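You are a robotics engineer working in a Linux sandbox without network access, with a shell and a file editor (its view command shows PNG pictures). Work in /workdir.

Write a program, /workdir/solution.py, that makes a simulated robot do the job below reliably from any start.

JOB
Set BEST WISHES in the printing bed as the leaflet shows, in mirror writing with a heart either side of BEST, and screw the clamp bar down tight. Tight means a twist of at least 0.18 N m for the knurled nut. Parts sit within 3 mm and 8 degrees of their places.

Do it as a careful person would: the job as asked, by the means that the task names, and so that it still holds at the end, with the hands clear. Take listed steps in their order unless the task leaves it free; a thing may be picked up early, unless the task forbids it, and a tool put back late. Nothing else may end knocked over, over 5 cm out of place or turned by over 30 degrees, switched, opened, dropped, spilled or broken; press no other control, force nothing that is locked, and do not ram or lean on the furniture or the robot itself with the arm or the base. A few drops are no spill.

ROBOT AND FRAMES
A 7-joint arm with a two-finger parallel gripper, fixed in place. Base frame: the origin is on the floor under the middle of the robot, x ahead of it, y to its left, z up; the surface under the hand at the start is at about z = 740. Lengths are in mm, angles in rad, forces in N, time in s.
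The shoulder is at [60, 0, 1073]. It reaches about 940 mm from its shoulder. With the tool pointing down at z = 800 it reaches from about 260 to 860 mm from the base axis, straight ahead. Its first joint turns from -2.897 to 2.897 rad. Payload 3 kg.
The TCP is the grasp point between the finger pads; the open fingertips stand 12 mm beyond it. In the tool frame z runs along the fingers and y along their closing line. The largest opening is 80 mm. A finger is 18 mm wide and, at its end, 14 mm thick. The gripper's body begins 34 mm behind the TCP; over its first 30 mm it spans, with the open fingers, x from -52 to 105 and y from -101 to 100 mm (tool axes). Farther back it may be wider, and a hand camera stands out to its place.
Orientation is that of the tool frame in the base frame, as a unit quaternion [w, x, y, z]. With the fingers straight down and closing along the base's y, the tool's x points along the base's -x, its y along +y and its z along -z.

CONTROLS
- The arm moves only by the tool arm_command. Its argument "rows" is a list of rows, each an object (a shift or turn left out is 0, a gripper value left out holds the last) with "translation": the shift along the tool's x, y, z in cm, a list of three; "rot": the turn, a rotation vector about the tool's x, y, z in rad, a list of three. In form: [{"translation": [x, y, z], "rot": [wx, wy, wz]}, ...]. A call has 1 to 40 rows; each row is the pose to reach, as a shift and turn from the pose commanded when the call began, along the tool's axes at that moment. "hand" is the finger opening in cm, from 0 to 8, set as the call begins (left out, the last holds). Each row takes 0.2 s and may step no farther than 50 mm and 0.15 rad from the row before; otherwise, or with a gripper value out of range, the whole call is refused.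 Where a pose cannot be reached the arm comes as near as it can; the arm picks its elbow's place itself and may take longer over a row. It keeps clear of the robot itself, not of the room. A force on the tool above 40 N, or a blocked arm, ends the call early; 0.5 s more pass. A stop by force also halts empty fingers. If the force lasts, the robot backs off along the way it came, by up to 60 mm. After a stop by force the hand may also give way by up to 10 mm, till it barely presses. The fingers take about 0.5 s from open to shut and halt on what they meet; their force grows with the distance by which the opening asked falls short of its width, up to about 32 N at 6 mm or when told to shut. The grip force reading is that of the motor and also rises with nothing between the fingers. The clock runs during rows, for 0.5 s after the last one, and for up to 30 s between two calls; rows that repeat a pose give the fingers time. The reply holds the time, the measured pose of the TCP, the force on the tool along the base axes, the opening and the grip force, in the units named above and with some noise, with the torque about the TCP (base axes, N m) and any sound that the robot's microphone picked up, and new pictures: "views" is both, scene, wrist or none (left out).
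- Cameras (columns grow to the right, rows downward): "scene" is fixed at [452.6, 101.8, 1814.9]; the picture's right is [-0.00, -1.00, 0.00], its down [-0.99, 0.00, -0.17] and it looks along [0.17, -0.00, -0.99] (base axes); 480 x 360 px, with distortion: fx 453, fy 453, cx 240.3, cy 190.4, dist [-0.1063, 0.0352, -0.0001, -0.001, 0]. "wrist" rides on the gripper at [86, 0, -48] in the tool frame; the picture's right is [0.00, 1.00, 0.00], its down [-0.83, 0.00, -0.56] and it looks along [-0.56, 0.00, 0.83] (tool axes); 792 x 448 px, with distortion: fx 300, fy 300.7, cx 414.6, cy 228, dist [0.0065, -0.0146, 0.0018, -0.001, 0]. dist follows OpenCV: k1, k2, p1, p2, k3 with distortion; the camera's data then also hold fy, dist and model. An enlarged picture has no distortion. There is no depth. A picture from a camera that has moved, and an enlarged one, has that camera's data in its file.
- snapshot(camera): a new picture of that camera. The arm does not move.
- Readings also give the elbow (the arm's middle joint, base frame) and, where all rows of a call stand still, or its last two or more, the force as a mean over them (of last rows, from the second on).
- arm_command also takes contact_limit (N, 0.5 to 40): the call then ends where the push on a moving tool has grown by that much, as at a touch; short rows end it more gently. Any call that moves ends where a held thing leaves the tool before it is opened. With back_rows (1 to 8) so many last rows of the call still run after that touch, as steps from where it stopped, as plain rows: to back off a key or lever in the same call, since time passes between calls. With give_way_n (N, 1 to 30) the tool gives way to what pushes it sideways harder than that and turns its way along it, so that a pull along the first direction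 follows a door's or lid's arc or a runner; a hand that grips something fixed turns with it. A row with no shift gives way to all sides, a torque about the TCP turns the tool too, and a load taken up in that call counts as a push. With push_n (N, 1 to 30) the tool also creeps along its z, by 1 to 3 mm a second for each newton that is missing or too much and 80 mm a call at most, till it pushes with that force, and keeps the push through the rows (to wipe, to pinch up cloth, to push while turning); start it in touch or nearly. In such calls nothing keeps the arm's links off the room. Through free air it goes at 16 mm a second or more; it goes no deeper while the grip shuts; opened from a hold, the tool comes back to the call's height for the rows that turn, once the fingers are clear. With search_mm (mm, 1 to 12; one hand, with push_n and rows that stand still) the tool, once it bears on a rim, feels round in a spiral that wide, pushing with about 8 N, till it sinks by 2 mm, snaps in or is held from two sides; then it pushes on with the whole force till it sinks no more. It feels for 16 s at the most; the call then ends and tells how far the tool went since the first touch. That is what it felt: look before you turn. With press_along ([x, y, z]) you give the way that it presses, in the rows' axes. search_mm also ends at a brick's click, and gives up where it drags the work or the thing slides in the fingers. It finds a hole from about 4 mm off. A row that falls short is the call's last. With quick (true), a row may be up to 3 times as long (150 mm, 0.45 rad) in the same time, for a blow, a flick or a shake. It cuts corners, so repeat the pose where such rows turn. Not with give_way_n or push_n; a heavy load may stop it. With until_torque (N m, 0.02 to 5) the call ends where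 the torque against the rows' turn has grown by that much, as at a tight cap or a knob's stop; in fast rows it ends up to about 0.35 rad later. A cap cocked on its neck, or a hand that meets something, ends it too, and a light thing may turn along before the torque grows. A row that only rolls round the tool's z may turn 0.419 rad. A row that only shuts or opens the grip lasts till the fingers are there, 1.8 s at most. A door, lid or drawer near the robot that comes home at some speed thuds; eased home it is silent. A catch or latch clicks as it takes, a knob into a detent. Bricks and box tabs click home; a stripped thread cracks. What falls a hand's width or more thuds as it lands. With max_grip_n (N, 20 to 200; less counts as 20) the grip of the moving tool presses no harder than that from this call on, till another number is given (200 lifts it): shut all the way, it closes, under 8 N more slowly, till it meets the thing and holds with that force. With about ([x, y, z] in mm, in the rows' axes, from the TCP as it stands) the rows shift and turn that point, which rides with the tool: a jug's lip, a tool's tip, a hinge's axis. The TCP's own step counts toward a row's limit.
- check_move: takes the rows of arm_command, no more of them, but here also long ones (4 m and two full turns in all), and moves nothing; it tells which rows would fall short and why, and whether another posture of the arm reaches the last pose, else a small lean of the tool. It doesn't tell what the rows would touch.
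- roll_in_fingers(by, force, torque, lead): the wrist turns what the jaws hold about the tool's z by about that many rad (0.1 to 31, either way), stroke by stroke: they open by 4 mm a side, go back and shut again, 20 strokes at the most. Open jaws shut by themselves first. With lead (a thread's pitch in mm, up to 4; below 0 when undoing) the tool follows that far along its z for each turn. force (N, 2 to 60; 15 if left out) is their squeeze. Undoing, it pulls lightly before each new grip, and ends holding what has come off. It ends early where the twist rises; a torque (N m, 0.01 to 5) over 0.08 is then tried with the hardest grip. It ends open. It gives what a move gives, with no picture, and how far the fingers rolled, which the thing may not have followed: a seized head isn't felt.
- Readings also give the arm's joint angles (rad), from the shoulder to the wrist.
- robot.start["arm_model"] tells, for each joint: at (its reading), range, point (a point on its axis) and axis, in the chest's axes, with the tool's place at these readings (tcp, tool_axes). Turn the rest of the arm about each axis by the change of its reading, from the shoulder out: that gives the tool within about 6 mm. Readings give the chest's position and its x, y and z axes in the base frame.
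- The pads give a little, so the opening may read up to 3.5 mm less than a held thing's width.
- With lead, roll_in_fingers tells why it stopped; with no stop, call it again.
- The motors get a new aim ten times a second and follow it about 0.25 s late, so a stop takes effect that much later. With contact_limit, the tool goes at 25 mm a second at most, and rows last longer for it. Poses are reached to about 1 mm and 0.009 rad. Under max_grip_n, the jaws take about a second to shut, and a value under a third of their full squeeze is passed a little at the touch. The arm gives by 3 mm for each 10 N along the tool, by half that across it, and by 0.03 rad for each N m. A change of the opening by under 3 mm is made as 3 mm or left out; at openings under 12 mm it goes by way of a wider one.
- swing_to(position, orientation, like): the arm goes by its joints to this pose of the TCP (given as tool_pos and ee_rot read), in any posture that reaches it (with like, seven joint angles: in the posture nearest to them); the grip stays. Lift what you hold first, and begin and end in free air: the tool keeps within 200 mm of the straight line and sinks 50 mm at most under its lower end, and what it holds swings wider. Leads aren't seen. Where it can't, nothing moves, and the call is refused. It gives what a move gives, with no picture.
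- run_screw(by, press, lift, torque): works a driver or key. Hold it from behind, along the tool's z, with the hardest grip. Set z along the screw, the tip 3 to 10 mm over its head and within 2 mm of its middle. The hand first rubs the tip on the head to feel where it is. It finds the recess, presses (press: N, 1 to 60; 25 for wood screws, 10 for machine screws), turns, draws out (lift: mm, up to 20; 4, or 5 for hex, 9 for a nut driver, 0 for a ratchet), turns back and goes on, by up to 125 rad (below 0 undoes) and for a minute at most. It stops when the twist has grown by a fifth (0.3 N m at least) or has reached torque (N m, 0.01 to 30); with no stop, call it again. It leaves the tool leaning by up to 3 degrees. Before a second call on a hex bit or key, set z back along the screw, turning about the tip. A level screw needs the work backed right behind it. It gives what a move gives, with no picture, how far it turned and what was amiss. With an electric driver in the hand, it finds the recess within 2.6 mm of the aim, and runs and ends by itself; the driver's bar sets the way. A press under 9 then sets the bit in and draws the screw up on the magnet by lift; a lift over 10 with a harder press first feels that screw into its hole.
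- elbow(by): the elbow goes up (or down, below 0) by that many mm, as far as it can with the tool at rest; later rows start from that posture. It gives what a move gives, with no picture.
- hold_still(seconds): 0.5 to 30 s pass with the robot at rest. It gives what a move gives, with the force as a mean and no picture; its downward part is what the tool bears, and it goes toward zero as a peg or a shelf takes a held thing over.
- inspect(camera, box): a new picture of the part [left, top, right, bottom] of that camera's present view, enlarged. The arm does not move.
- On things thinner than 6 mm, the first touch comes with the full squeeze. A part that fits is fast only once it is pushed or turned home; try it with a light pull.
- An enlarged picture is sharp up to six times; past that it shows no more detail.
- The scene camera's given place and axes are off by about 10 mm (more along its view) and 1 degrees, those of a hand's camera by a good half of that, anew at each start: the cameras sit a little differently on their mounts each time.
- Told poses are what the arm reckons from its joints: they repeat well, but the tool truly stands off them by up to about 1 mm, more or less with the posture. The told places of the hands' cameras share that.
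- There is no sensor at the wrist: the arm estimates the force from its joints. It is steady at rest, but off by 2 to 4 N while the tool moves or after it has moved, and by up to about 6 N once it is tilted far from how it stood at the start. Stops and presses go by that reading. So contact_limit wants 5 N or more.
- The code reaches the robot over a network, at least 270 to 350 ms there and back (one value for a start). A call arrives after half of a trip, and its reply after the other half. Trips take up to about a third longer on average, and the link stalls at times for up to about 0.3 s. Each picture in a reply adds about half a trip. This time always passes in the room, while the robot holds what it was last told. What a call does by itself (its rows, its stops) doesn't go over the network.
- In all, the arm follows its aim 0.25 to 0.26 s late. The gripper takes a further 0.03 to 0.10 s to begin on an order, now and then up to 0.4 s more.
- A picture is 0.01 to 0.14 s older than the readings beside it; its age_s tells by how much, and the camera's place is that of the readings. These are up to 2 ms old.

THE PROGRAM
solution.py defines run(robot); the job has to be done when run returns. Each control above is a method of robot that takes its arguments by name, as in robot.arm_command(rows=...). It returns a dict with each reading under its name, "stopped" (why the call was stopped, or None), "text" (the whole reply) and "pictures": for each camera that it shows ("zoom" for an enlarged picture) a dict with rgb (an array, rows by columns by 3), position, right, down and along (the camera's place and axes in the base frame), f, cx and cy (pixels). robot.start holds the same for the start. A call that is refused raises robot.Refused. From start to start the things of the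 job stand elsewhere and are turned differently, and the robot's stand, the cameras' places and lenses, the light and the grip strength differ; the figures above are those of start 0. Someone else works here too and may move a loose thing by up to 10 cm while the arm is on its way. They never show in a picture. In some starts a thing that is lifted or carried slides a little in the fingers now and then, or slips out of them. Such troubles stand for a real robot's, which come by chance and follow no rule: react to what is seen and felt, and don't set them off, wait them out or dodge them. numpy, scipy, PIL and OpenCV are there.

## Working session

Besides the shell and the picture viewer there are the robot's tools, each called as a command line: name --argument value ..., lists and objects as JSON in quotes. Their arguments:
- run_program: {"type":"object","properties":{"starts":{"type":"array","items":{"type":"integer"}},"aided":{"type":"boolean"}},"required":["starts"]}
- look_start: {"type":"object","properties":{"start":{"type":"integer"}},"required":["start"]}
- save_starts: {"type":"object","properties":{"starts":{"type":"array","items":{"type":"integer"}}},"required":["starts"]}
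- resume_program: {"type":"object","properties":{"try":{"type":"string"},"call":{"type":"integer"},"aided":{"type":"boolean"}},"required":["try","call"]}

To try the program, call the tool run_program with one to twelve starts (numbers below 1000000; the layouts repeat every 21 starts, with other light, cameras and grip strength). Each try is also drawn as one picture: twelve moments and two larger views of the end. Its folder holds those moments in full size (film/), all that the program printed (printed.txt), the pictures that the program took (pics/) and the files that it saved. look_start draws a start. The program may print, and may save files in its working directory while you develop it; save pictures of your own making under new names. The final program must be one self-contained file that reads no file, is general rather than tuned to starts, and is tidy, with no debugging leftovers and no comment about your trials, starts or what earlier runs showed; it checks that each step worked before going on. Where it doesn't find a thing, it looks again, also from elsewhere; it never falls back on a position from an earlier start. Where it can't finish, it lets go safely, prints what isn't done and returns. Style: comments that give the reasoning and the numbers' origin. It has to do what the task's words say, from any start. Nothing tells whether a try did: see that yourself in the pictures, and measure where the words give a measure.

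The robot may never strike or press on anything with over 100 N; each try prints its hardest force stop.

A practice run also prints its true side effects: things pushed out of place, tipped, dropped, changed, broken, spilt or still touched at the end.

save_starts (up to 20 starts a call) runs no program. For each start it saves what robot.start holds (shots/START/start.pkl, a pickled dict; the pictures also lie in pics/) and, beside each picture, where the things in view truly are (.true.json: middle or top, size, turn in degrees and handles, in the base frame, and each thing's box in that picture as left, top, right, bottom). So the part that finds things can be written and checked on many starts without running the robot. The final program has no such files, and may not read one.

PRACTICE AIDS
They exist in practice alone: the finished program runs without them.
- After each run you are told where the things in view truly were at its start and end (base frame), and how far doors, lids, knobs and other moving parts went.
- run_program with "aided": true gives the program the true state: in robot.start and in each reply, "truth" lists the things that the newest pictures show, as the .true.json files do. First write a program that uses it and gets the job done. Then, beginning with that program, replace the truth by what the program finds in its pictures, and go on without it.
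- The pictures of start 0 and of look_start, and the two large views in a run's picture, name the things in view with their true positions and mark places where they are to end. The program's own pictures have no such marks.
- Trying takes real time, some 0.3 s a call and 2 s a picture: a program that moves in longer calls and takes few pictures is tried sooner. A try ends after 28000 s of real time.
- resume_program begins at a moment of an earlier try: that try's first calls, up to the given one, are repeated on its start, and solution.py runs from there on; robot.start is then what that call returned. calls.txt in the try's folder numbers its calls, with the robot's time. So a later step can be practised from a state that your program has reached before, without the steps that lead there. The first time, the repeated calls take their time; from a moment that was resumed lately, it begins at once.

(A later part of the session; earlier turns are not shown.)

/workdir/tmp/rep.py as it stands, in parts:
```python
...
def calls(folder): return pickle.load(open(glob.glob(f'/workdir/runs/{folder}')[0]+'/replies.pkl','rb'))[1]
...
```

```bash
cd /workdir && awk '/^## call/{c++} c<3' runs/014_start1/log.txt | cut -c1-220 | head -150; echo ------; head -20 runs/014_start0/log.txt | cut -c1-220
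```

```text
calibrated [0.7 0.6 0.8 0.7 0.7] [700.3  46.9 747.5] [-2.8 -1.   9.8  8.5 -4.8  2.3]
mat [661.2  56.5 748. ] -1.0109939575195426 [852.6790161132812, 332.9952087402344]
   elbow 0.46 -> 0.46 2 None
   elbow 0.65 -> 0.65 2 None
bar 0.61 [497.4 208.4 755.8] [0. 0. 1.]
   elbow 0.41 -> 0.41 2 None
  examine [ 694.1 -123.9  763. ] 1 ['heart']
found bed(700,47) bar(497,208) W(567,-233) H(664,-203) S(510,-167) R(635,-131) B(643,309) S(585,124) heart(666,235) I(624,415) nut(676,404) E(725,281) N(783,306) E(784,186) S(743,-108) T(765,-253) O(704,-193) nut(808,-19
move heart [665.9 235.2 763. ] w18/27 [ 0.   0.  28.5] lean 0>0 seat t=87
   hover heart 0.69 [-0.5  0.2  0. ] 0.3 deg [0.6 8.  8.8]
   clasp 17.3 [ 0.3  0.2 -0.4]
   elbow 0.60 -> 0.37 21 None
   load 0.68 [0.2 0.  0.1] 0.0 | 0.68 [0.4 0.  0. ] 0.4 | 17.3 
   bed 0.63 [ 0.2  0.1 -0.3] -0.0 deg 
   lowered miss [0.3 0.9 0.2] short 0.7 [-0.4  0.5  0.7] [-0.1, -0.6, 4.6]
   bed 0.66 [-0.4 -0.1  0. ] 0.1 deg 
   home heart 0.57 [0.1 0.4 0. ] [0.6 7.9 9.2] 
move B [643.1 308.8 763. ] w18/27 [ 0.   0.  28.5] lean 0>0 seat t=130
   elbow -0.57 -> -0.38 19 None
   hover B 0.69 [0.1 0.9 0. ] 0.2 deg [1.5 5.  2.7]
   clasp 17.3 [-0.2  0.1  0.3]
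   load 0.67 [-0.3  0.  -0.4] -0.1 | 0.68 [-0.4  0.  -0.5] -0.7 | 17.3 
   bed 0.47 [ 0.3 -0.9 -0.1] 0.3 deg 
   stop stopped in row 8: the force on the tool changed by as much as was asked; the commanded pose now lies on the row's line, as far along as the tool got [0.2, 1.9, 0.4]
   lowered miss [ 0.2 -0.1 -0.1] short 1.1 [-0.7  0.6  1.1] [0.2, 1.9, 0.4]
   bed 0.51 [-0.2  0.2  0. ] -0.2 deg 
   home B 0.75 [0.1 0.4 0.7] [2.2 7.2 1.9] 
move E [724.7 280.6 763. ] w18/27 [ 0.   0.  28.5] lean 0>0 seat t=165
   hover E 0.61 [0.5 1.5 0. ] 0.6 deg [0.8 5.8 8.9]
   clasp 17.3 [-0.1 -0.1 -0.1]
   load 0.61 [-0.1  0.1 -0.4] -0.3 | 0.63 [ 0.2  0.1 -1. ] -1.4 | 17.3 
   bed 0.61 [0.3 0.5 0.1] -0.1 deg 
   lowered miss [ 0.  -0.1 -0.3] short 1.2 [0.2 0.  1.2] [-1.4, 0.2, 6.3]
   bed 0.55 [ 0.2  0.4 -0. ] 0.4 deg 
   home E 0.60 [ 0.9 -0.4  0.6] [ 0.9  6.5 10.2] 
move S [ 510.1 -166.9  763. ] w18/27 [ 0.   0.  28.5] lean 0>0 seat t=193
   hover S 0.56 [0.2 1.  0. ] 0.1 deg [1.6 5.5 0.4]
   clasp 17.3 [ 0.1 -0.1 -0.3]
   load 0.59 [-0.1  0.1 -0.1] -0.1 | 0.62 [-0.7  0.1 -0. ] -1.0 | 17.3 
   bed 0.56 [ 0.  -0.5  0. ] -0.4 deg 
   lowered miss [ 0.2 -0.2 -0.3] short 0.9 [-0.3  0.2  0.9] [-1.5, 0.1, 5.2]
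   bed 0.51 [ 0.1  0.7 -0.1] 0.5 deg 
   home S 0.63 [ 0.6 -0.2  0.7] [1.5 6.1 0.8] 
move T [ 764.9 -253.1  763. ] w18/27 [ 0.   0.  28.5] lean 0>0 seat t=227
   hover T 0.69 [ 0.2  1.1 -0. ] 0.7 deg [0.5 3.1 5.5]
   clasp 17.3 [ 0.7 -0.4  0.1]
   load 0.66 [-0.5  0.1 -0.1] 0.4 | 0.67 [-1.2  0.1  0.3] 0.2 | 17.3 
   bed 0.58 [-0.7 -1.   0. ] -0.6 deg 
   lowered miss [ 0.1  0.2 -0.2] short 0.9 [-0.4  0.3  0.9] [-0.1, 0.3, 6.2]
   bed 0.58 [0.1 0.3 0. ] -0.0 deg 
   home T 0.79 [0.4 0.5 0.6] [ 0.8  6.5 11.8] 
move heart [ 688.9 -131.5  763. ] w18/27 [ 0.   0.  28.5] lean 0>0 seat t=256
   hover heart 0.63 [ 0.  -0.4  0. ] 0.4 deg [0.6 7.4 7.6]
   clasp 17.3 [-0.3 -0.   0.5]
   load 0.63 [-0.6  0.  -0.3] 0.4 | 0.65 [-1.6  0.1  0.2] 0.3 | 17.3 
   bed 0.62 [-0.1 -0.1 -0. ] 0.0 deg 
   lowered miss [ 0.2 -0.  -0. ] short 0.9 [-0.2  0.1  1. ] [-1.8, 0.8, 5.5]
   bed 0.60 [-0.2 -0.2  0. ] -0.1 deg 
   home heart 0.68 [-0.3  0.4  0.4] [ 1.4 15.5 15.4] 
move W [ 567.  -233.1  763. ] w18/27 [ 0.   0.  28.5] lean 0>0 seat t=281
   hover W 0.67 [ 0.9  0.5 -0. ] 0.5 deg [0.9 3.9 3.2]
   clasp 17.3 [-0.   0.1  0.1]
   load 0.70 [-0.   0.1 -0.4] -0.1 | 0.71 [ 0.1  0.  -0.6] -0.6 | 17.3 
   bed 0.54 [-1.   1.  -0.1] 0.1 deg 
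   lowered miss [-0.   0.4  0.3] short 0.9 [-0.3  0.3  0.9] [0.3, -1.9, 4.5]
   bed 0.51 [-0.1  0.1  0. ] 0.3 deg 
   home W 0.70 [ 0.3 -0.3  0.6] [1.2 4.  3.2] 
move I [624.5 414.8 763. ] w18/27 [ 0.   0.  28.5] lean 0>0 seat t=316
   hover I 0.64 [-0.8  0.6 -0. ] 0.4 deg [0.4 3.6 0. ]
   clasp 17.3 [ 0.2 -0.5  0.1]
   elbow 0.52 -> 0.31 17 None
   load 0.71 [-0.   0.1  0.3] 0.1 | 0.72 [-0.4  0.1  0.5] 0.1 | 17.3 
   bed 0.57 [1.4 0.1 0. ] -0.3 deg 
   lowered miss [ 0.2 -0.1 -0.2] short 0.8 [0.9 0.3 0.8] [-1.8, 2.6, 5.3]
   bed 0.51 [-0.2 -0.3 -0. ] 0.2 deg 
   home I 0.75 [ 0.1 -0.   0.9] [1.4 6.9 0. ] 
move S [584.9 124.4 763. ] w18/27 [ 0.   0.  28.5] lean 0>0 seat t=345
   hover S 0.70 [ 0.5  0.9 -0. ] 0.1 deg [1.1 6.3 1.1]
   clasp 17.3 [ 0.1 -0.2 -0.3]
   load 0.66 [-0.2  0.1 -0.3] 0.3 | 0.67 [-0.5  0.1 -0.3] -0.3 | 17.3 
   bed 0.62 [0.4 0.7 0. ] 0.2 deg 
   lowered miss [-0.4  0.4 -0.7] short 1.1 [-1.  -0.6  1.1] [-1.8, 0.3, 5.4]
   bed 0.60 [-0.1 -0.1 -0. ] -0.2 deg 
   home S 0.59 [-0.4 -0.5  0.5] [1.3 5.1 0.6] 
move H [ 663.6 -202.6  763. ] w18/27 [ 0.   0.  28.5] lean 0>0 seat t=373
   elbow -0.50 -> -0.38 12 None
   hover H 0.63 [-0.1  0.9  0. ] 0.6 deg [1.  3.8 0.1]
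   clasp 17.3 [-0.3 -0.2  0.2]
   load 0.66 [-0.6  0.1 -0.7] -0.6 | 0.65 [-0.7  0.1 -1. ] -1.8 | 17.3 
   bed 0.59 [-0.5 -0.3 -0. ] -0.1 deg 
   stop stopped in row 8: the force on the tool changed by as much as was asked; the commanded pose now lies on the row's line, as far along as the tool got [-0.6, 0.3, 2.1]
   lowered miss [ 0.4 -0.1  0.2] short 1.7 [0.  0.5 1.7] [-0.6, 0.3, 2.1]
   bed 0.59 [0.  0.1 0.1] 0.1 deg 
   home H 0.71 [0.2 0.5 0.6] [2.5 7.7 0. ] 
move E [783.8 185.9 763. ] w18/27 [ 0.   0.  28.5] lean 0>0 seat t=403
   hover E 0.65 [ 0.6  0.9 -0. ] 0.0 deg [ 1.1  6.1 10.2]
   clasp 17.3 [ 0.1 -0.2  0.2]
   load 0.67 [-0.4  0.1 -0.2] 0.1 | 0.68 [-0.7  0.1 -0.1] 0.0 | 17.3 
   bed 0.58 [ 0.4 -0.3 -0. ] -0.1 deg 
   stop stopped in row 8: the force on the tool changed by as much as was asked; the commanded pose now lies on the row's line, as far along as the tool got [0.3, 1.9, 1.9]
   lowered miss [-0.2 -0.5  0.2] short 1.1 [-0.2  0.2  1.1] [0.3, 1.9, 1.9]
   bed 0.66 [-0.2  0.2  0. ] 0.0 deg 
   home E 0.72 [ 0.4 -0.1  0.9] [ 2.1 10.1 18.7] 
move S [ 743.4 -107.5  763. ] w18/27 [ 0.   0.  28.5] lean 0>0 seat t=430
   hover S 0.67 [0.3 1.1 0. ] 0.3 deg [1.3 5.8 0.6]
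   clasp 17.3 [-0.1  0.2  0.5]
   load 0.61 [-0.2  0.  -0.3] 0.1 | 0.63 [-0.3  0.  -0.3] -0.1 | 17.3 
   bed 0.57 [ 0.8  0.6 -0. ] 0.3 deg 
   lowered miss [ 0.3  0.2 -0.2] short 1.3 [-0.3  0.1  1.3] [-1.3, 0.8, 5.6]
   bed 0.56 [-0.2 -0.1 -0. ] -0.4 deg 
   home S 0.68 [ 0.3 -0.2  0.8] [0.9 5.2 0.9] 
move bar [497.4 208.4 755.8] w11.3/16 [ 0.  0. 20.] lean 0>0 seat t=460
   hover bar 0.71 [0.1 0.6 0.7] 0.3 deg [0 0 0]
   clasp 11.6 [ 0.1 -0.  -0.1]
   load 0.33 [-0.  -0.3  0.1] -0.8 | 0.62 [ 0.4 -0.2  5.2] 0.0 | 11.3 SLID
   bed 0.72 [-0.6 -1.2  0.2] 0.0 deg 
   lowered miss [-0.6  0.2 -0.5] short 0.9 [-0.4  0.2  0.9] [0.9, -0.2, 4.2]
   bed 0.64 [ 0.   0.1 -0.2] 0.0 deg 
   home bar 0.64 [-0.4  0.6  0.4] [0 0 0] 
move nut [676.2 404.  755. ] w26.2/35 [ 0.   0.  14.5] lean 0>0 seat t=490
   hover nut 0.77 [-0.   0.2  0.1] 0.8 deg [0 0 0]
   clasp 25.1 [-0.   0.3 -0.2]
   elbow 0.53 -> 0.33 18 None
   load 0.80 [ 0.1  0.1 -0. ] -0.4 | 0.80 [ 0.   0.1 -0. ] -0.6 | 25.1 
   bed 0.60 [-0.   0.4 -0. ] 0.0 deg 
   stop stopped in row 4: the force on the tool changed by as much as was asked; the commanded pose now lies on the row's line, as far along as the tool got [-0.3, 0.6, 2.3]
   lowered miss [-0.3  0.3 -0.1] short 0.8 [-0.6  0.6  0.8] [-0.3, 0.6, 2.3]
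   roll 21.118 [700.8, -41.6, 788.2] [0.14, -0.07, -0.09] None
   roll 15.708 [700.6, -41.7, 785.0] [0.04, 0.24, -0.01] None
   roll 3.211 [700.3, -41.6, 784.5] [0.03, 0.11, -0.01] the twist at the wrist rose to the torque asked for
   bed 0.59 [-0.6 -1.2 -0.1] -0.0 deg 
   home nut 0.64 [-0.2 -1.   0.5] [0 0 0] 
move nut [ 807.9 -190.7  755. ] w26.2/35 [ 0.   0.  14.5] lean 0>0 seat t=680
   hover nut 0.84 [0.4 1.1 0.1] 2.7 deg [0 0 0]
   clasp 25.0 [-0.1 -0.   0. ]
   load 0.79 [ 0.   0.1 -0.1] -0.3 | 0.79 [ 0.3  0.1 -0.2] -0.2 | 25.0 
   bed 0.71 [0.7 0.4 0.1] -0.5 deg 
   stop stopped in row 4: the force on the tool changed by as much as was asked; the commanded pose now lies on the row's line, as far along as the tool got [1.4, -0.1, 2.2]
   lowered miss [ 0.1 -0.2  0.2] short 0.9 [-0.3 -0.1  0.9] [1.4, -0.1, 2.2]
   roll 17.802 [699.6, 136.4, 788.0] [0.12, 0.02, -0.02] None
   roll 13.893 [698.8, 136.2, 785.8] [0.06, 0.0, 0.01] None
   roll 11.414 [699.3, 136.3, 785.4] [0.01, 0.02, -0.14] None
## call 281 Setback: the nut doesn't draw tight
   bed 0.73 [ 0.3 -0.4 -0. ] 0.0 deg 
   elbow 0.47 -> 0.47 1 None
   elbow -0.49 -> -0.49 2 None
  examine [702.3 151.7 763. ] 0 []
found bed(699,47) O(704,-193) R(635,-132) N(784,305) strangers []
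## call 313 Setback: no nut can be found
   bed 0.67 [0.2 0.1 0. ] 0.0 deg 
------
   elbow -0.42 -> -0.39 7 None
calibrated [0. 0. 0. 0. 0.] [775.6  97.9 748. ] [ 1.8  1.4 -9.9  2.  -1.9 -0.9]
calibrated [0. 0. 0. 0. 0.] [775.6  97.7 748. ] [ 1.8  1.  -9.9  0.5 -1.4 -1.9]
   elbow 0.45 -> 0.41 7 None
   elbow 0.43 -> 0.39 7 None
calibrated [0. 0. 0. 0. 0.] [775.5  97.8 748. ] [ 2.1  0.9 -9.9  0.8 -4.   4.2]
## call 40 Setback: the printing bed is nowhere to be seen
   elbow 0.50 -> 0.41 9 None
   bed 0.00 [ 30.2 -29.8  -1. ] -6.9 deg LOST
   bed 0.00 [-111.7 -313.7    0. ] -95.0 deg LOST
   bed 0.00 [ -35.8 -165.8   -1. ] -95.0 deg LOST
   bed 0.00 [-260.3 -394.1    0. ] -95.0 deg LOST
## call 55 Setback: the printing bed can't be found
   bed 0.00 [ 30.3 -29.7  -1. ] -6.9 deg LOST
   bed 0.00 [-112.6 -314.7    0. ] -95.0 deg LOST
   bed 0.00 [ -35.7 -165.4   -1. ] -95.0 deg LOST
   bed 0.00 [-258.5 -393.7    0. ] -95.0 deg LOST
## call 69 Setback: the printing bed can't be found
   bed 0.00 [ 30.3 -29.7  -1. ] -6.9 deg LOST
   bed 0.00 [-112.5 -314.5    0. ] -95.0 deg LOST
```

View /workdir/runs/014_start1/film.png

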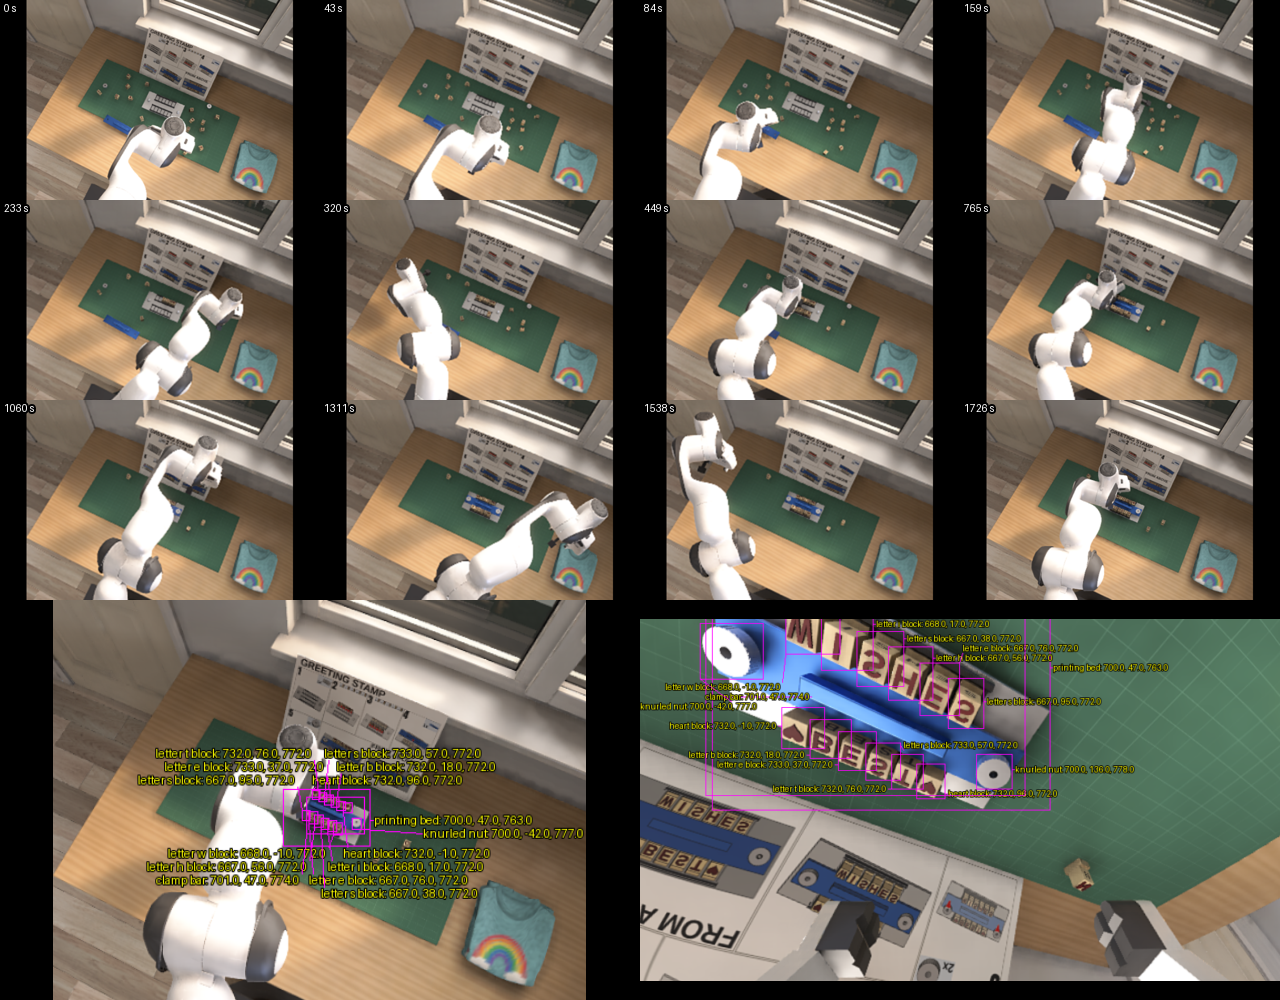

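```bash
cd /workdir/tmp && python - <<'E'
from rep import *
for i,c in enumerate(calls('014_start1')):
    if c[0]=='roll_in_fingers': print(i+1,c[1],c[2]['text'],'\n')
E
ls /workdir/runs/014_start1 /workdir/runs/014_start0; cat /workdir/runs/014_start1/printed.txt | tail -5
```

```text
261 {'by': 31, 'force': 15, 'torque': 0.25, 'lead': 1.0} clock: 577.2
tool_pos: [700.8, -41.6, 788.2]
ee_rot: [0.001, 0.906, 0.423, 0.0]
force: [0.2, -0.6, 1.8]
mean force: [0.23, -0.55, 1.8]
moment: [0.14, -0.07, -0.09]
finger_gap: 39.4
gripper_force: 0.0
joint angles: [0.401, 0.782, -0.492, 1.81, 0.546, 0.689, 1.868]
elbow: [328.0, 71.0, 1245.9]
chest position: [-0.1, -0.1, 1073.0]
chest axes: [[1.0, 0.0, 0.0], [0.0, 1.0, 0.0], [0.0, 0.0, 1.0]]
fingers rolled: 21.118
strokes: 7 

262 {'by': 31, 'force': 15, 'torque': 0.25, 'lead': 1.0} clock: 637.0
tool_pos: [700.6, -41.7, 785.0]
ee_rot: [-0.004, 0.909, 0.416, 0.0]
force: [1.7, 0.1, 1.5]
mean force: [1.7, -0.03, 1.41]
moment: [0.04, 0.24, -0.01]
finger_gap: 40.4
gripper_force: 0.1
joint angles: [0.351, 0.773, -0.44, 1.806, 0.504, 0.681, 1.902]
elbow: [329.0, 61.1, 1246.9]
chest position: [-0.1, -0.1, 1073.0]
chest axes: [[1.0, 0.0, 0.0], [0.0, 1.0, 0.0], [0.0, 0.0, 1.0]]
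fingers rolled: 15.708
strokes: 6 

263 {'by': 31, 'force': 15, 'torque': 0.25, 'lead': 1.0} clock: 677.8
tool_pos: [700.3, -41.6, 784.5]
ee_rot: [0.005, -0.159, 0.987, 0.003]
force: [0.4, -0.4, 0.1]
mean force: [0.13, -0.36, 0.3]
moment: [0.03, 0.11, -0.01]
finger_gap: 39.7
gripper_force: 0.1
joint angles: [-0.119, 0.703, 0.054, 1.84, -0.051, 0.593, -0.354]
elbow: [326.0, -27.0, 1261.3]
chest position: [-0.1, -0.1, 1073.0]
chest axes: [[1.0, 0.0, 0.0], [0.0, 1.0, 0.0], [0.0, 0.0, 1.0]]
fingers rolled: 3.211
strokes: 5
stopped: the twist at the wrist rose to the torque asked for 

279 {'by': 31, 'force': 15, 'torque': 0.25, 'lead': 1.0} clock: 764.6
tool_pos: [699.6, 136.4, 788.0]
ee_rot: [-0.001, 0.87, 0.492, 0.002]
force: [-0.2, -1.2, 0.6]
mean force: [-0.22, -1.19, 0.6]
moment: [0.12, 0.02, -0.02]
finger_gap: 39.3
gripper_force: 0.0
joint angles: [0.562, 0.773, -0.377, 1.768, 0.429, 0.681, 2.058]
elbow: [308.9, 121.2, 1246.1]
chest position: [-0.1, -0.1, 1073.0]
chest axes: [[1.0, 0.0, 0.0], [0.0, 1.0, 0.0], [0.0, 0.0, 1.0]]
fingers rolled: 17.802
strokes: 7 

280 {'by': 31, 'force': 15, 'torque': 0.25, 'lead': 1.0} clock: 834.8
tool_pos: [698.8, 136.2, 785.8]
ee_rot: [-0.001, 0.144, 0.99, -0.001]
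force: [-0.4, -0.5, 0.8]
mean force: [-0.44, -0.58, 0.79]
moment: [0.06, 0.0, 0.01]
finger_gap: 39.7
gripper_force: 0.0
joint angles: [0.25, 0.73, -0.042, 1.78, 0.045, 0.635, 0.471]
elbow: [323.9, 63.9, 1254.1]
chest position: [-0.1, -0.1, 1073.0]
chest axes: [[1.0, 0.0, 0.0], [0.0, 1.0, 0.0], [0.0, 0.0, 1.0]]
fingers rolled: 13.893
strokes: 7 

281 {'by': 31, 'force': 15, 'torque': 0.25, 'lead': 1.0} clock: 903.6
tool_pos: [699.3, 136.3, 785.4]
ee_rot: [-0.004, 0.779, -0.627, -0.004]
force: [0.3, -0.1, 1.0]
mean force: [0.2, -0.53, 1.12]
moment: [0.01, 0.02, -0.14]
finger_gap: 38.8
gripper_force: 0.1
joint angles: [-0.113, 0.77, 0.342, 1.768, -0.372, 0.665, -1.353]
elbow: [337.0, -4.1, 1245.9]
chest position: [-0.1, -0.1, 1073.0]
chest axes: [[1.0, 0.0, 0.0], [0.0, 1.0, 0.0], [0.0, 0.0, 1.0]]
fingers rolled: 11.414
strokes: 8 

/workdir/runs/014_start0:
calls.txt
film
film.png
log.txt
pics
printed.txt
replies.pkl
solution.py

/workdir/runs/014_start1:
calls.txt
film
film.png
log.txt
pics
printed.txt
replies.pkl
solution.py
Setback: no nut can be found
Setback: no nut can be found
Setback: no nut can be found
Not done: nut
cpu 116 calls 729
```

```bash
cd /workdir && cat src/c_view.py
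```

```text
# ---------------------------------------------------------------------------
# Pictures, and fitting shapes to the edges in them.
# ---------------------------------------------------------------------------

FAINT = 0.08    # a relative step of brightness that is as likely grain as an edge


class Mount:
    """How the hand's camera truly sits against its told place; shared by all its pictures."""

    def __init__(self):
        self.shift = np.eye(4)


class View:
    """An undistorted picture. Covers are the (shape, pose) pairs that may hide things in it."""

    def __init__(self, image, told, f, centre, mount, covers=()):
        self.image, self.told, self.f, self.centre = image, told, f, np.asarray(centre, float)
        self.mount, self.covers = mount, list(covers)
        self.heeded = np.ones(image.shape[:2], np.float32)      # 0 where edges are accounted for
        self.blurred = functools.cache(
            lambda level: cv2.GaussianBlur(image, (0, 0), 0.7 * 2 ** level))

    @classmethod
    def of(cls, picture, mount, covers=()):
        rgb, f, centre = picture["rgb"], picture["f"], (picture["cx"], picture["cy"])
        if "dist" in picture:
            lens = np.array([[f, 0, centre[0]], [0, picture["fy"], centre[1]], [0, 0, 1]])
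            plain = lens.copy()
            plain[1, 1] = f
            rgb = cv2.undistort(rgb, lens, np.array(picture["dist"]), None, plain)
        axes = squared(np.array([picture["right"], picture["down"], picture["along"]]).T)
        image = rgb.astype(np.float32) + 12     # contrasts are ratios; this tames grain in the dark
        return cls(image, pose(picture["position"], axes), f, centre, mount, covers)

    @property
    def camera(self):
        return self.told @ self.mount.shift

    @property
    def eye(self):
        return self.camera[:3, 3]

    def project(self, points):
        seen = carry(inverse(self.camera), points)
        return seen[..., :2] / np.maximum(seen[..., 2:], 1e-3) * self.f + self.centre

    def scale(self, point):
        """Pixels for each mm at that point."""
        return self.f / max((point - self.eye) @ self.camera[:3, 2], 1.0)

    def on_level(self, pixels, height):
        """Where the pixels' rays meet a height."""
        flat = (np.asarray(pixels, float) - self.centre) / self.f
        rays = np.concatenate([flat, np.ones_like(flat[..., :1])], axis=-1) @ self.camera[:3, :3].T
        return self.eye + rays * (height - self.eye[2]) / np.minimum(rays[..., 2:], -1e-3)

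    def pick(self, pixels, blur=1.0):
        """Colours at a two-way array of pixels, smoothed over about blur pixels."""
        pixels = pixels.astype(np.float32)
        image = self.blurred(max(0, round(math.log2(max(blur, 1)))))
        return cv2.remap(image, pixels[..., 0], pixels[..., 1], cv2.INTER_LINEAR,
                         borderMode=cv2.BORDER_REPLICATE)

    def shows(self, points, border=3):
        """Which points are in the picture and behind none of the covers."""
        pixels, eye = self.project(points), self.eye
        size = np.array(self.image.shape[1::-1])
        shown = ((pixels > border) & (pixels < size - 1 - border)).all(axis=1)
        rays = unit(points - eye)
        for shape, frame in self.covers:
            middle = carry(frame, shape.middle) - eye
            near = shown & (middle @ middle - (rays @ middle) ** 2 < shape.radius ** 2)
            if near.any():
                back = inverse(frame)
                shown[near] = shape.cast(carry(back, eye), carry(back, points[near]))[0] > 0.995
        return shown

    def slopes(self):
        """Relative steps of each colour over two pixels, to the right and downward."""
        return [cv2.Sobel(np.log(self.image), -1, dx, 1 - dx, scale=0.25) * self.heeded[..., None]
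                for dx in (1, 0)]

    def rays(self):
        """For each pixel, the point on its ray that lies 100 mm ahead."""
        pixels = np.indices(self.image.shape[:2])[::-1].transpose(1, 2, 0)
        flat = (pixels - self.centre) / self.f
        return carry(self.camera, 100 * np.dstack([flat, np.ones(flat.shape[:2])]))

    def but(self, covers):
        """The same picture with more covers."""
        other = copy.copy(self)
        other.covers = self.covers + list(covers)
        return other

    def aimed(self, point, radius, step, along=None):
        """The picture as a camera at the same place would take it that looks along a direction
        (at the point, if none is given) and shows so much around the point, step mm a pixel."""
        along = unit(point - self.eye) if along is None else along
        right = unit(np.cross(self.camera[:3, 1], along))
        camera = pose(self.eye, np.c_[right, np.cross(along, right), along])
        seen, half = carry(inverse(camera), point), math.ceil(radius / step)
        image = np.zeros((2 * half + 1, 2 * half + 1, 3), np.float32)
        other = View(image, camera, seen[2] / step, half - seen[:2] / step, Mount(), self.covers)
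        pixels = self.project(other.rays()).astype(np.float32)
        image[:] = self.pick(pixels, 0.7 * step * self.scale(point))
        other.heeded = cv2.remap(self.heeded, pixels[..., 0], pixels[..., 1], cv2.INTER_NEAREST)
        return other


def visible_edges(view, shape, frame, spacing):
    """The shape's edge points that the view shows: in space, in the picture, their normals there
    and the step of shade along these."""
    points, along, step = shape.outline(carry(inverse(frame), view.eye), spacing)
    points, along = carry(frame, points), along @ frame[:3, :3].T
    keep = view.shows(points)
    points, pixels = points[keep], view.project(points[keep])
    tangents = unit(view.project(points + 0.1 * along[keep]) - pixels)
    return points, pixels, tangents[:, ::-1] * (1, -1), step[keep]


def find_edges(view, pixels, normals, steps, reach):
    """For each point: how far along its normal the picture's edge lies (within reach pixels), and
    how clear it is, from 0 to 1. Edges that run another way or step the wrong way don't count."""
    pace = max(1.0, reach / 5)
    count = math.ceil(reach / pace) + 2
    offsets = np.arange(-count, count + 1) * pace
    line = pixels[:, None] + offsets[:, None] * normals[:, None]
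    aside = pace * (normals[:, ::-1] * (1, -1))[:, None]
    before, middle, after = (view.pick(line + k * aside, pace) for k in (-1, 0, 1))
    profile = (before + middle + after) / 3
    across, along = profile[:, 2:] - profile[:, :-2], (after - before)[:, 1:-1]
    strength = np.linalg.norm(across, axis=2)
    strength[across.sum(axis=2) * steps[:, None] < 0] = 0
    left, centre, right = strength[:, :-2], strength[:, 1:-1], strength[:, 2:]
    across, along = (np.linalg.norm(slope / profile[:, 1:-1], axis=2) for slope in (across, along))
    clear = np.maximum(across - 1.5 * along, 0)[:, 1:-1]
    clear = (centre > left) * (centre >= right) * clear / (clear + FAINT)
    offsets = offsets[2:-2] + pace * (left - right) / np.minimum(2 * (left + right) - 4 * centre, -1e-6)
    best = (clear * np.exp(-0.5 * (offsets / (reach + 0.5)).clip(-3, 3) ** 2)).argmax(axis=1)
    rows = np.arange(len(pixels))
    return offsets[rows, best].clip(-2 * reach, 2 * reach), clear[rows, best]


def spacing_of(shape):
    """Enough edge points for a steady fit, whatever the size."""
    return max(1.5, shape.radius / 30)


def support(views, shape, frame):
    """How well the pictures bear out the shape's edges at that pose, from 0 to 1."""
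    total, count = 0.0, 0
    for view in views:
        points, pixels, normals, steps = visible_edges(view, shape, frame, spacing_of(shape))
        if len(points):
            slack = max(1.0, 0.5 * view.scale(points.mean(axis=0)))
            offsets, clear = find_edges(view, pixels, normals, steps, 1.5 * slack)
            total += np.sum(clear * np.exp(-0.5 * (offsets / slack) ** 2))
            count += len(points)
    return total / max(count, 30)


def loose(shift, tilt, axes=np.eye(3)):
    """Weights for what is known of a pose: its spreads along and about some axes."""
    both = np.kron(np.eye(2), axes)
    spread = np.r_[np.broadcast_to(shift, 3), np.broadcast_to(tilt, 3)]
    return both @ np.diag(spread ** -2.0) @ both.T


def fit(views, shape, frame, reach, known, calibrate=False):
    """The pose near frame at which the shape's edges lie on those in the pictures: robust least
    squares, looking reach mm far at first and half as far each time. With calibrate, the camera's
    mount is fitted along with it."""
    first, mount = frame, views[0].mount
    # The task gives the mount as off by some 6 mm and 0.6 degrees; without calibrate it is fixed.
    weights = np.zeros((12, 12))
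    weights[:6, :6], weights[6:, 6:] = known, loose(8, 0.015) * (1 if calibrate else 1e12)
    was = np.eye(4) if calibrate else mount.shift
    reaches = [reach / 1.6 ** k for k in range(12) if reach / 1.6 ** k > 0.7]
    for reach in reaches + [0.7, 0.6]:
        rates, misses, clears, slacks = [], [], [], []
        for view in views:
            points, pixels, normals, steps = visible_edges(view, shape, frame, spacing_of(shape))
            if len(points) < 8:
                continue
            camera, scale = view.camera, view.scale(points.mean(axis=0))
            offsets, clear = find_edges(view, pixels, normals, steps, max(reach * scale, 1.5))
            seen = carry(inverse(camera), points)
            side = np.c_[normals, -np.sum(normals * (pixels - view.centre), axis=1) / view.f]
            way = side @ camera[:3, :3].T
            rates.append(np.c_[way, np.cross(points - frame[:3, 3], way), -side, -np.cross(seen, side)])
            misses.append(offsets * seen[:, 2] / view.f)
            # Neighbouring points err alike: a picture counts as 20 points good to 0.2 mm.
            clears.append(clear * 20 / 0.2 ** 2 / max(len(points), 20))
            slacks.append(np.full(len(points), max(reach / 2.5, 0.5 / scale)))
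        if not rates:
            break
        rates, misses, clears, slacks = map(np.concatenate, (rates, misses, clears, slacks))
        gone = np.r_[difference(frame, first), difference(mount.shift, was)]
        step, slack = np.zeros(12), 4.0
        for _ in range(6):
            trust = clears / (1 + ((misses - rates @ step) / (slack * slacks)) ** 2) / max(reach, 1) ** 2
            step = np.linalg.solve(rates.T * trust @ rates + weights,
                                   rates.T * trust @ misses - weights @ gone)
            slack = max(slack / 2, 1)
        frame = nudged(frame, step[:6])
        if calibrate:
            mount.shift = mount.shift @ nudged(np.eye(4), step[6:])
    return frame


def edge_layers(view):
    """How clear a thin edge is at each pixel, for twelve directions of its normal."""
    right, down = view.slopes()
    angles = np.arange(12) * math.pi / 12
    across = np.array([np.linalg.norm(math.cos(a) * right + math.sin(a) * down, axis=2) for a in angles])
    layers = []
    for angle, step, along in zip(angles, across, np.roll(across, 6, axis=0)):
        # A soft shadow is as steep two pixels aside; a true edge isn't.
        way = round(2 * math.sin(angle)), round(2 * math.cos(angle))
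        aside = np.minimum(np.roll(step, way, (0, 1)), np.roll(step, (-way[0], -way[1]), (0, 1)))
        clear = np.maximum(step - 2.5 * along - aside, 0)
        layers.append(clear / (clear + FAINT))
    return layers


def search(view, shape, frames, reach, step, along=None):
    """Tries each pose at all shifts of up to reach mm, in steps of about step mm, across the line
    of sight (or across the direction along). Gives (score, shifted pose) for each, best first."""
    middle = np.mean([carry(frame, shape.middle) for frame in frames], axis=0)
    pool = 3 if step * view.scale(middle) > 4 else 1
    small = view.aimed(middle, 1.5 * shape.radius + reach + 3 * step, step / pool, along)
    half, square, layers = math.ceil(reach / step), np.ones((3, 3)), []
    for layer in edge_layers(small):
        exact = cv2.dilate(layer, np.ones((pool, pool)))[::pool, ::pool]
        near = cv2.dilate(exact, square)
        layers.append(np.pad(0.35 * exact + 0.45 * near + 0.2 * cv2.dilate(near, square), half + 1))
    windows = np.lib.stride_tricks.sliding_window_view(np.array(layers), (2 * half + 1,) * 2, axis=(1, 2))
    found = []
    for frame in frames:
        _, pixels, normals, _ = visible_edges(small, shape, frame, 2 * spacing_of(shape))
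        layer = np.round(np.arctan2(normals[:, 1], normals[:, 0]) * 12 / math.pi).astype(int) % 12
        column, row = np.round(pixels / pool).astype(int).T + 1
        # The 40 keeps poses that show few edges from winning by luck.
        scores = windows[layer, row, column].sum(axis=0) / (len(pixels) + 40)
        shift = (np.array(np.unravel_index(scores.argmax(), scores.shape))[::-1] - half) * step
        found.append((scores.max(), shifted(frame, small.camera[:3, :2] @ shift)))
    return sorted(found, key=lambda entry: -entry[0])


@functools.cache
def glyph_sheets():
    """The glyphs as bitmaps 24 mm wide with 0.1 mm to a pixel."""
    sheets = np.zeros((len(GLYPHS), 241, 241), np.uint8)
    for sheet, text in zip(sheets, GLYPHS.values()):
        rings = [np.array([pair.split(",") for pair in ring.split()], np.int32) + 120
                 for ring in text.split("/")]
        cv2.fillPoly(sheet, rings, 1)
    return sheets.astype(np.float32)


def glyph_ink(right, up):
    """Ink at these places (a row each, mm from the middle) for each glyph (a column each)."""
    column, row = (np.clip(np.round(10 * mm + 120), 0, 240).astype(int) for mm in (right, up))
    return glyph_sheets()[np.arange(len(GLYPHS)), row, column]


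def misprint(views, frame):
    """How badly the ink that shows on a block at that pose agrees with each glyph (mean square;
    a row each, the second column for the block turned round), and the mm² of its top and of its
    printed sides that this rests on."""
    errors, whole, areas = np.zeros((len(GLYPHS), 2)), 0.0, np.zeros(2)
    for view in views:
        middle = carry(frame, (0, 0, 21))
        step = max(0.3, 0.7 / view.scale(middle))
        small = view.aimed(middle, 18, step)
        size, back = small.image.shape[0], inverse(frame)
        eye, targets = carry(back, small.eye), carry(back, small.rays().reshape(-1, 3))
        hits = eye + np.minimum(BLOCK.cast(eye, targets)[0], 1e3)[:, None] * (targets - eye)
        x, y, z = hits.T
        shown = view.shows(carry(frame, hits))
        wall = shown & (z > FOOT_TOP + 1.5) & (z < BODY_TOP - 1)
        top = shown & (abs(z - BODY_TOP) < 0.01) & (abs(x) < 7.3) & (abs(y) < 8.3)
        side = wall & (abs(abs(y) - 9) < 0.01) & (abs(x) < 7.2)
        flank = wall & (abs(abs(x) - 8) < 0.01) & (abs(y) < 8.2)
        green, seen, mask = small.image[..., 1].ravel(), np.zeros(size * size), np.zeros(size * size)
        for face in (top, side, flank):
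            if face.sum() * step ** 2 > 25:
                # Ink has about 0.3 of the bare wood's brightness, the shade beside it over 0.8.
                seen[face] = np.clip((0.85 - green[face] / np.percentile(green[face], 92)) / 0.5, 0, 1)
                mask[face] = step ** 2
        drawn = np.zeros((size * size, len(GLYPHS), 2), np.float32)
        for height in np.linspace(BODY_TOP, GLYPH_TOP, 4) if eye[2] > GLYPH_TOP else ():
            raised = eye + (targets - eye) * (height - eye[2]) / np.minimum(targets - eye, -1e-6)[:, 2:]
            drawn = np.maximum(drawn, np.dstack([glyph_ink(-way * raised[:, :1], way * raised[:, 1:2])
                                                 for way in (1, -1)]))
        printed = glyph_ink((-np.sign(y) * x)[side, None] / PRINT_WIDE,
                            (z[side, None] - PRINT_MIDDLE) / PRINT_HIGH)
        drawn[side, 1:] = printed[:, 1:, None]      # the hearts have no print
        rows, columns = np.nonzero(mask.reshape(size, size)[2:-2, 2:-2])
        seen = seen.reshape(size, size)[rows + 2, columns + 2, None]
        slack, squares = range(-2, 3) if step < 0.4 else range(-1, 2), []
        for blur in (1.0, 2.0):     # the cameras differ in sharpness
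            soft = cv2.GaussianBlur(drawn.reshape(size, size, -1), (0, 0), blur)
            squares += [np.sum((soft[rows + 2 + down, columns + 2 + right] - seen) ** 2, axis=0)
                        for down in slack for right in slack]
        errors += np.min(squares, axis=0).reshape(-1, 2)
        whole += len(rows)
        areas = np.maximum(areas, [mask[top].sum(), mask[side].sum()])
    return errors / max(whole, 1), areas


def spots(view, height):
    """Places at that height where sharp edges run in all directions within a block's size.
    Blocks give 0.25 and more, the mat's grid under 0.09."""
    scale = view.scale(view.on_level(np.array(view.image.shape[1::-1]) / 2, height))
    right, down = (cv2.GaussianBlur(slope, (0, 0), 0.7) for slope in view.slopes())
    size = np.sum(right ** 2 + down ** 2, axis=2)
    weight = size / (size ** 2 + 0.2 ** 4)
    xx, xy, yy = (cv2.GaussianBlur(np.sum(a * b, axis=2) * weight, (0, 0), 8 * scale)
                  for a, b in ((right, right), (right, down), (down, down)))
    busy = ((xx + yy) / 2 - np.hypot((xx - yy) / 2, xy)) * scale
    peak = busy == cv2.dilate(busy, np.ones((int(24 * scale) | 1,) * 2))
    rows, columns = np.nonzero(peak & (busy > 0.11))
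    order = np.argsort(-busy[rows, columns])
    return view.on_level(np.c_[columns, rows][order], height)


def spill(views, place):
    """A function that tells what share of the edges near the place lie outside a part's outline."""
    smalls = [view.aimed(place, 32, 0.8) for view in views]
    sizes = [np.sum(np.square(small.slopes()), axis=(0, 3)) for small in smalls]
    edges = [size ** 2 / (size ** 2 + 0.25 ** 4) for size in sizes]

    def share(part):
        outside = 0.0
        for small, edge in zip(smalls, edges):
            inside = np.zeros(edge.shape, np.uint8)
            cv2.fillConvexPoly(inside, cv2.convexHull(small.project(part.corners).astype(np.int32)), 1)
            outside += edge[cv2.dilate(inside, np.ones((7, 7))) == 0].sum()
        return outside / (sum(edge.sum() for edge in edges) + 1)

    return share
```

```bash
cd /workdir && cat > solution.py <<'E'
import numpy as np
def nut(robot):
    r=robot.snapshot(camera="wrist")
    return [(t.get('middle'),t.get('turn') or t.get('turned') or t) for t in r['truth'] if 'nut' in t['name'] or 'bed' in t['name']]
def run(robot):
    print(robot.snapshot(camera="wrist")['truth'][:1])
    print(nut(robot))
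    for k in range(7):
        r=robot.roll_in_fingers(by=2.5, force=15, torque=0.25, lead=1.0)
        print(r['clock'],r['tool_pos'],r['moment'],r['fingers rolled'],r['strokes'],r['stopped'],r['joint angles'][6],nut(robot))
E
sed -n 275,284p runs/014_start1/calls.txt | cut -c1-200
```

```text
275 696.4 s inspect
276 698.4 s arm_command
277 700.9 s arm_command
278 702.6 s arm_command
279 764.6 s roll_in_fingers
280 834.8 s roll_in_fingers
281 903.6 s roll_in_fingers
282 904.6 s arm_command
283 906.0 s arm_command
284 910.2 s arm_command
```

resume_program --try "014_start1" --call 280 --aided true

```text
start 1: the program ran to its end; ended at 994 s after 16 calls; force stops 0; side effects: none; picture: runs/015_start1/film.png
truly, at the start (base frame, mm): printing bed middle [701.0, 47.0, 763.0], turned -89.0 degrees; heart block middle [690.0, -132.0, 764.0], turned -121.0 degrees; letter b block middle [644.0, 309.0, 764.0], turned -90.0 degrees; letter e block middle [725.0, 282.0, 764.0], turned 70.0 degrees; letter s block middle [511.0, -166.0, 764.0], turned 72.0 degrees; letter t block middle [765.0, -252.0, 764.0], turned -171.0 degrees; heart block middle [666.0, 236.0, 764.0], turned -171.0 degrees; letter w block middle [568.0, -232.0, 764.0], turned 136.0 degrees; letter i block middle [625.0, 416.0, 764.0], turned 159.0 degrees; letter s block middle [744.0, -107.0, 764.0], turned 23.0 degrees; letter h block middle [664.0, -202.0, 764.0], turned 24.0 degrees; letter e block middle [785.0, 187.0, 764.0], turned -164.0 degrees; letter s block middle [585.0, 125.0, 764.0], turned -47.0 degrees; clamp bar middle [498.0, 209.0, 756.0], turned 85.0 degrees; knurled nut middle [677.0, 405.0, 755.0], turned -148.0 degrees; knurled nut middle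 [808.0, -190.0, 755.0], turned -63.0 degrees
truly, at the end (base frame, mm): printing bed middle [699.0, 46.0, 763.0], turned -89.0 degrees; heart block middle [731.0, 95.0, 772.0], turned -89.0 degrees; letter b block middle [731.0, 17.0, 772.0], turned -89.0 degrees; letter e block middle [732.0, 36.0, 772.0], turned -90.0 degrees; letter s block middle [732.0, 56.0, 772.0], turned -89.0 degrees; letter t block middle [731.0, 75.0, 772.0], turned -90.0 degrees; heart block middle [732.0, -2.0, 772.0], turned -90.0 degrees; letter w block middle [668.0, -3.0, 772.0], turned -89.0 degrees; letter i block middle [667.0, 16.0, 772.0], turned 91.0 degrees; letter s block middle [666.0, 94.0, 772.0], turned -89.0 degrees; letter h block middle [666.0, 55.0, 772.0], turned 91.0 degrees; letter e block middle [666.0, 74.0, 772.0], turned -89.0 degrees; letter s block middle [667.0, 36.0, 772.0], turned -89.0 degrees; clamp bar middle [700.0, 46.0, 774.0], turned 91.0 degrees; knurled nut middle [700.0, -43.0, 777.0], turned 64.0 degrees; knurled nut middle [698.0, 135.0, 778.0], turned 102.0 degrees
e': 'printing bed', 'centre': [700.0, 47.0, 763.0], 'size': [220.0, 108.0, 31.0], 'yaw': -90.0, 'tilt': 0, 'foot_top_z': [748.0, 779.0]}), (None, {'name': 'knurled nut', 'centre': [700.0, -42.0, 777.0], 'size': [26.0, 26.0, 14.0], 'yaw': 64.0, 'tilt': 0, 'foot_top_z': [770.0, 784.0]}), (None, {'name': 'knurled nut', 'centre': [699.0, 136.0, 778.0], 'size': [26.0, 26.0, 14.0], 'yaw': 113.0, 'tilt': 0, 'foot_top_z': [771.0, 785.0]})]
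924.7 [699.1, 133.1, 785.9] [0.05, 0.01, -0.05] 2.496 2 None 1.848 [(None, {'name': 'printing bed', 'centre': [700.0, 46.0, 763.0], 'size': [220.0, 108.0, 31.0], 'yaw': -90.0, 'tilt': 0, 'foot_top_z': [748.0, 779.0]}), (None, {'name': 'knurled nut', 'centre': [700.0, -43.0, 777.0], 'size': [26.0, 26.0, 14.0], 'yaw': 64.0, 'tilt': 0, 'foot_top_z': [770.0, 784.0]}), (None, {'name': 'knurled nut', 'centre': [699.0, 135.0, 778.0], 'size': [26.0, 26.0, 14.0], 'yaw': 111.0, 'tilt': 0, 'foot_top_z': [771.0, 785.0]})]
950.0 [698.2, 135.3, 786.0] [-0.12, 0.08, -0.09] 2.496 3 None 1.283 [(None, {'name': 'printing bed', 'centre': [699.0, 46.0, 763.0], 'size': [220.0, 108.0, 31.0], 'yaw': -90.0, 'tilt': 0, 'foot_top_z': [748.0, 779.0]}), (None, {'name': 'knurled nut', 'centre': [700.0, -43.0, 777.0], 'size': [26.0, 26.0, 14.0], 'yaw': 64.0, 'tilt': 0, 'foot_top_z': [770.0, 784.0]}), (None, {'name': 'knurled nut', 'centre': [699.0, 135.0, 778.0], 'size': [26.0, 26.0, 14.0], 'yaw': 108.0, 'tilt': 0, 'foot_top_z': [771.0, 785.0]})]
967.8 [698.8, 133.8, 785.8] [-0.17, 0.15, -0.04] 2.496 2 None 1.613 [(None, {'name': 'printing bed', 'centre': [699.0, 46.0, 763.0], 'size': [220.0, 108.0, 31.0], 'yaw': -90.0, 'tilt': 0, 'foot_top_z': [748.0, 779.0]}), (None, {'name': 'knurled nut', 'centre': [700.0, -43.0, 777.0], 'size': [26.0, 26.0, 14.0], 'yaw': 64.0, 'tilt': 0, 'foot_top_z': [770.0, 784.0]}), (None, {'name': 'knurled nut', 'centre': [699.0, 135.0, 778.0], 'size': [26.0, 26.0, 14.0], 'yaw': 105.0, 'tilt': 0, 'foot_top_z': [771.0, 785.0]})]
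993.0 [697.7, 135.5, 786.2] [0.08, 0.1, -0.1] 2.496 3 None 1.047 [(None, {'name': 'printing bed', 'centre': [699.0, 46.0, 763.0], 'size': [220.0, 108.0, 31.0], 'yaw': -89.0, 'tilt': 0, 'foot_top_z': [748.0, 779.0]}), (None, {'name': 'knurled nut', 'centre': [700.0, -43.0, 777.0], 'size': [26.0, 26.0, 14.0], 'yaw': 64.0, 'tilt': 0, 'foot_top_z': [770.0, 784.0]}), (None, {'name': 'knurled nut', 'centre': [698.0, 135.0, 778.0], 'size': [26.0, 26.0, 14.0], 'yaw': 102.0, 'tilt': 0, 'foot_top_z': [771.0, 785.0]})]
```

```bash
cd /workdir && python - <<'E'
import re
for l in open('runs/015_start1/printed.txt'):
    print(l.split('[(None')[0][:150], re.findall(r"'centre': (\[[^\]]*\]), 'size': \[[^\]]*\], 'yaw': ([-\d.]+)",l))
E
cat > solution.py <<'E'
import numpy as np
def nut(robot):
    r=robot.snapshot(camera="wrist")
    return [(t['centre'],t['yaw']) for t in r['truth'] if 'nut' in t['name'] or 'bed' in t['name']][::2]
def run(robot):
    print(nut(robot))
    def show(tag,r): print(tag,r['clock'],r['tool_pos'],r['force'],r['moment'],r['finger_gap'],r['gripper_force'],r['stopped'],r['joint angles'][6],nut(robot))
    show('open',robot.arm_command(rows=[{}]*3))
    show('roll free',robot.arm_command(rows=[{'rot':[0,0,-0.4]}]))
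    show('roll free',robot.arm_command(rows=[{'rot':[0,0,0.1]}]))
    show('shut',robot.arm_command(rows=[{}]*3,hand=0))
    for k in range(9):
        show('t',robot.arm_command(rows=[{'rot':[0,0,0.05 if k<6 else 0.3]}]*3))
E
```

```text
[{'name': 'printing bed', 'centre': [700.0, 47.0, 763.0], 'size': [220.0, 108.0, 31.0], 'yaw': -90.0, 'tilt': 0, 'foot_top_z': [748.0, 779.0]}]
 [('[700.0, 47.0, 763.0]', '-90.0')]
 [('[700.0, 47.0, 763.0]', '-90.0'), ('[700.0, -42.0, 777.0]', '64.0'), ('[699.0, 136.0, 779.0]', '-122.0')]
863.2 [698.9, 136.5, 785.6] [-0.06, 0.21, -0.12] 2.496 4 None 0.599  [('[700.0, 47.0, 763.0]', '-90.0'), ('[700.0, -42.0, 777.0]', '64.0'), ('[699.0, 136.0, 778.0]', '123.0')]
893.4 [699.3, 134.8, 786.1] [-0.02, -0.15, -0.16] 2.496 4 None 1.148  [('[700.0, 47.0, 763.0]', '-90.0'), ('[700.0, -42.0, 777.0]', '64.0'), ('[699.0, 136.0, 778.0]', '115.0')]
907.2 [699.0, 134.3, 786.1] [0.01, 0.2, -0.1] 0.367 2 the twist at the wrist rose to the torque asked for 1.525  [('[700.0, 47.0, 763.0]', '-90.0'), ('[700.0, -42.0, 777.0]', '64.0'), ('[699.0, 136.0, 778.0]', '113.0')]
924.7 [699.1, 133.1, 785.9] [0.05, 0.01, -0.05] 2.496 2 None 1.848  [('[700.0, 46.0, 763.0]', '-90.0'), ('[700.0, -43.0, 777.0]', '64.0'), ('[699.0, 135.0, 778.0]', '111.0')]
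950.0 [698.2, 135.3, 786.0] [-0.12, 0.08, -0.09] 2.496 3 None 1.283  [('[699.0, 46.0, 763.0]', '-90.0'), ('[700.0, -43.0, 777.0]', '64.0'), ('[699.0, 135.0, 778.0]', '108.0')]
967.8 [698.8, 133.8, 785.8] [-0.17, 0.15, -0.04] 2.496 2 None 1.613  [('[699.0, 46.0, 763.0]', '-90.0'), ('[700.0, -43.0, 777.0]', '64.0'), ('[699.0, 135.0, 778.0]', '105.0')]
993.0 [697.7, 135.5, 786.2] [0.08, 0.1, -0.1] 2.496 3 None 1.047  [('[699.0, 46.0, 763.0]', '-89.0'), ('[700.0, -43.0, 777.0]', '64.0'), ('[698.0, 135.0, 778.0]', '102.0')]
```

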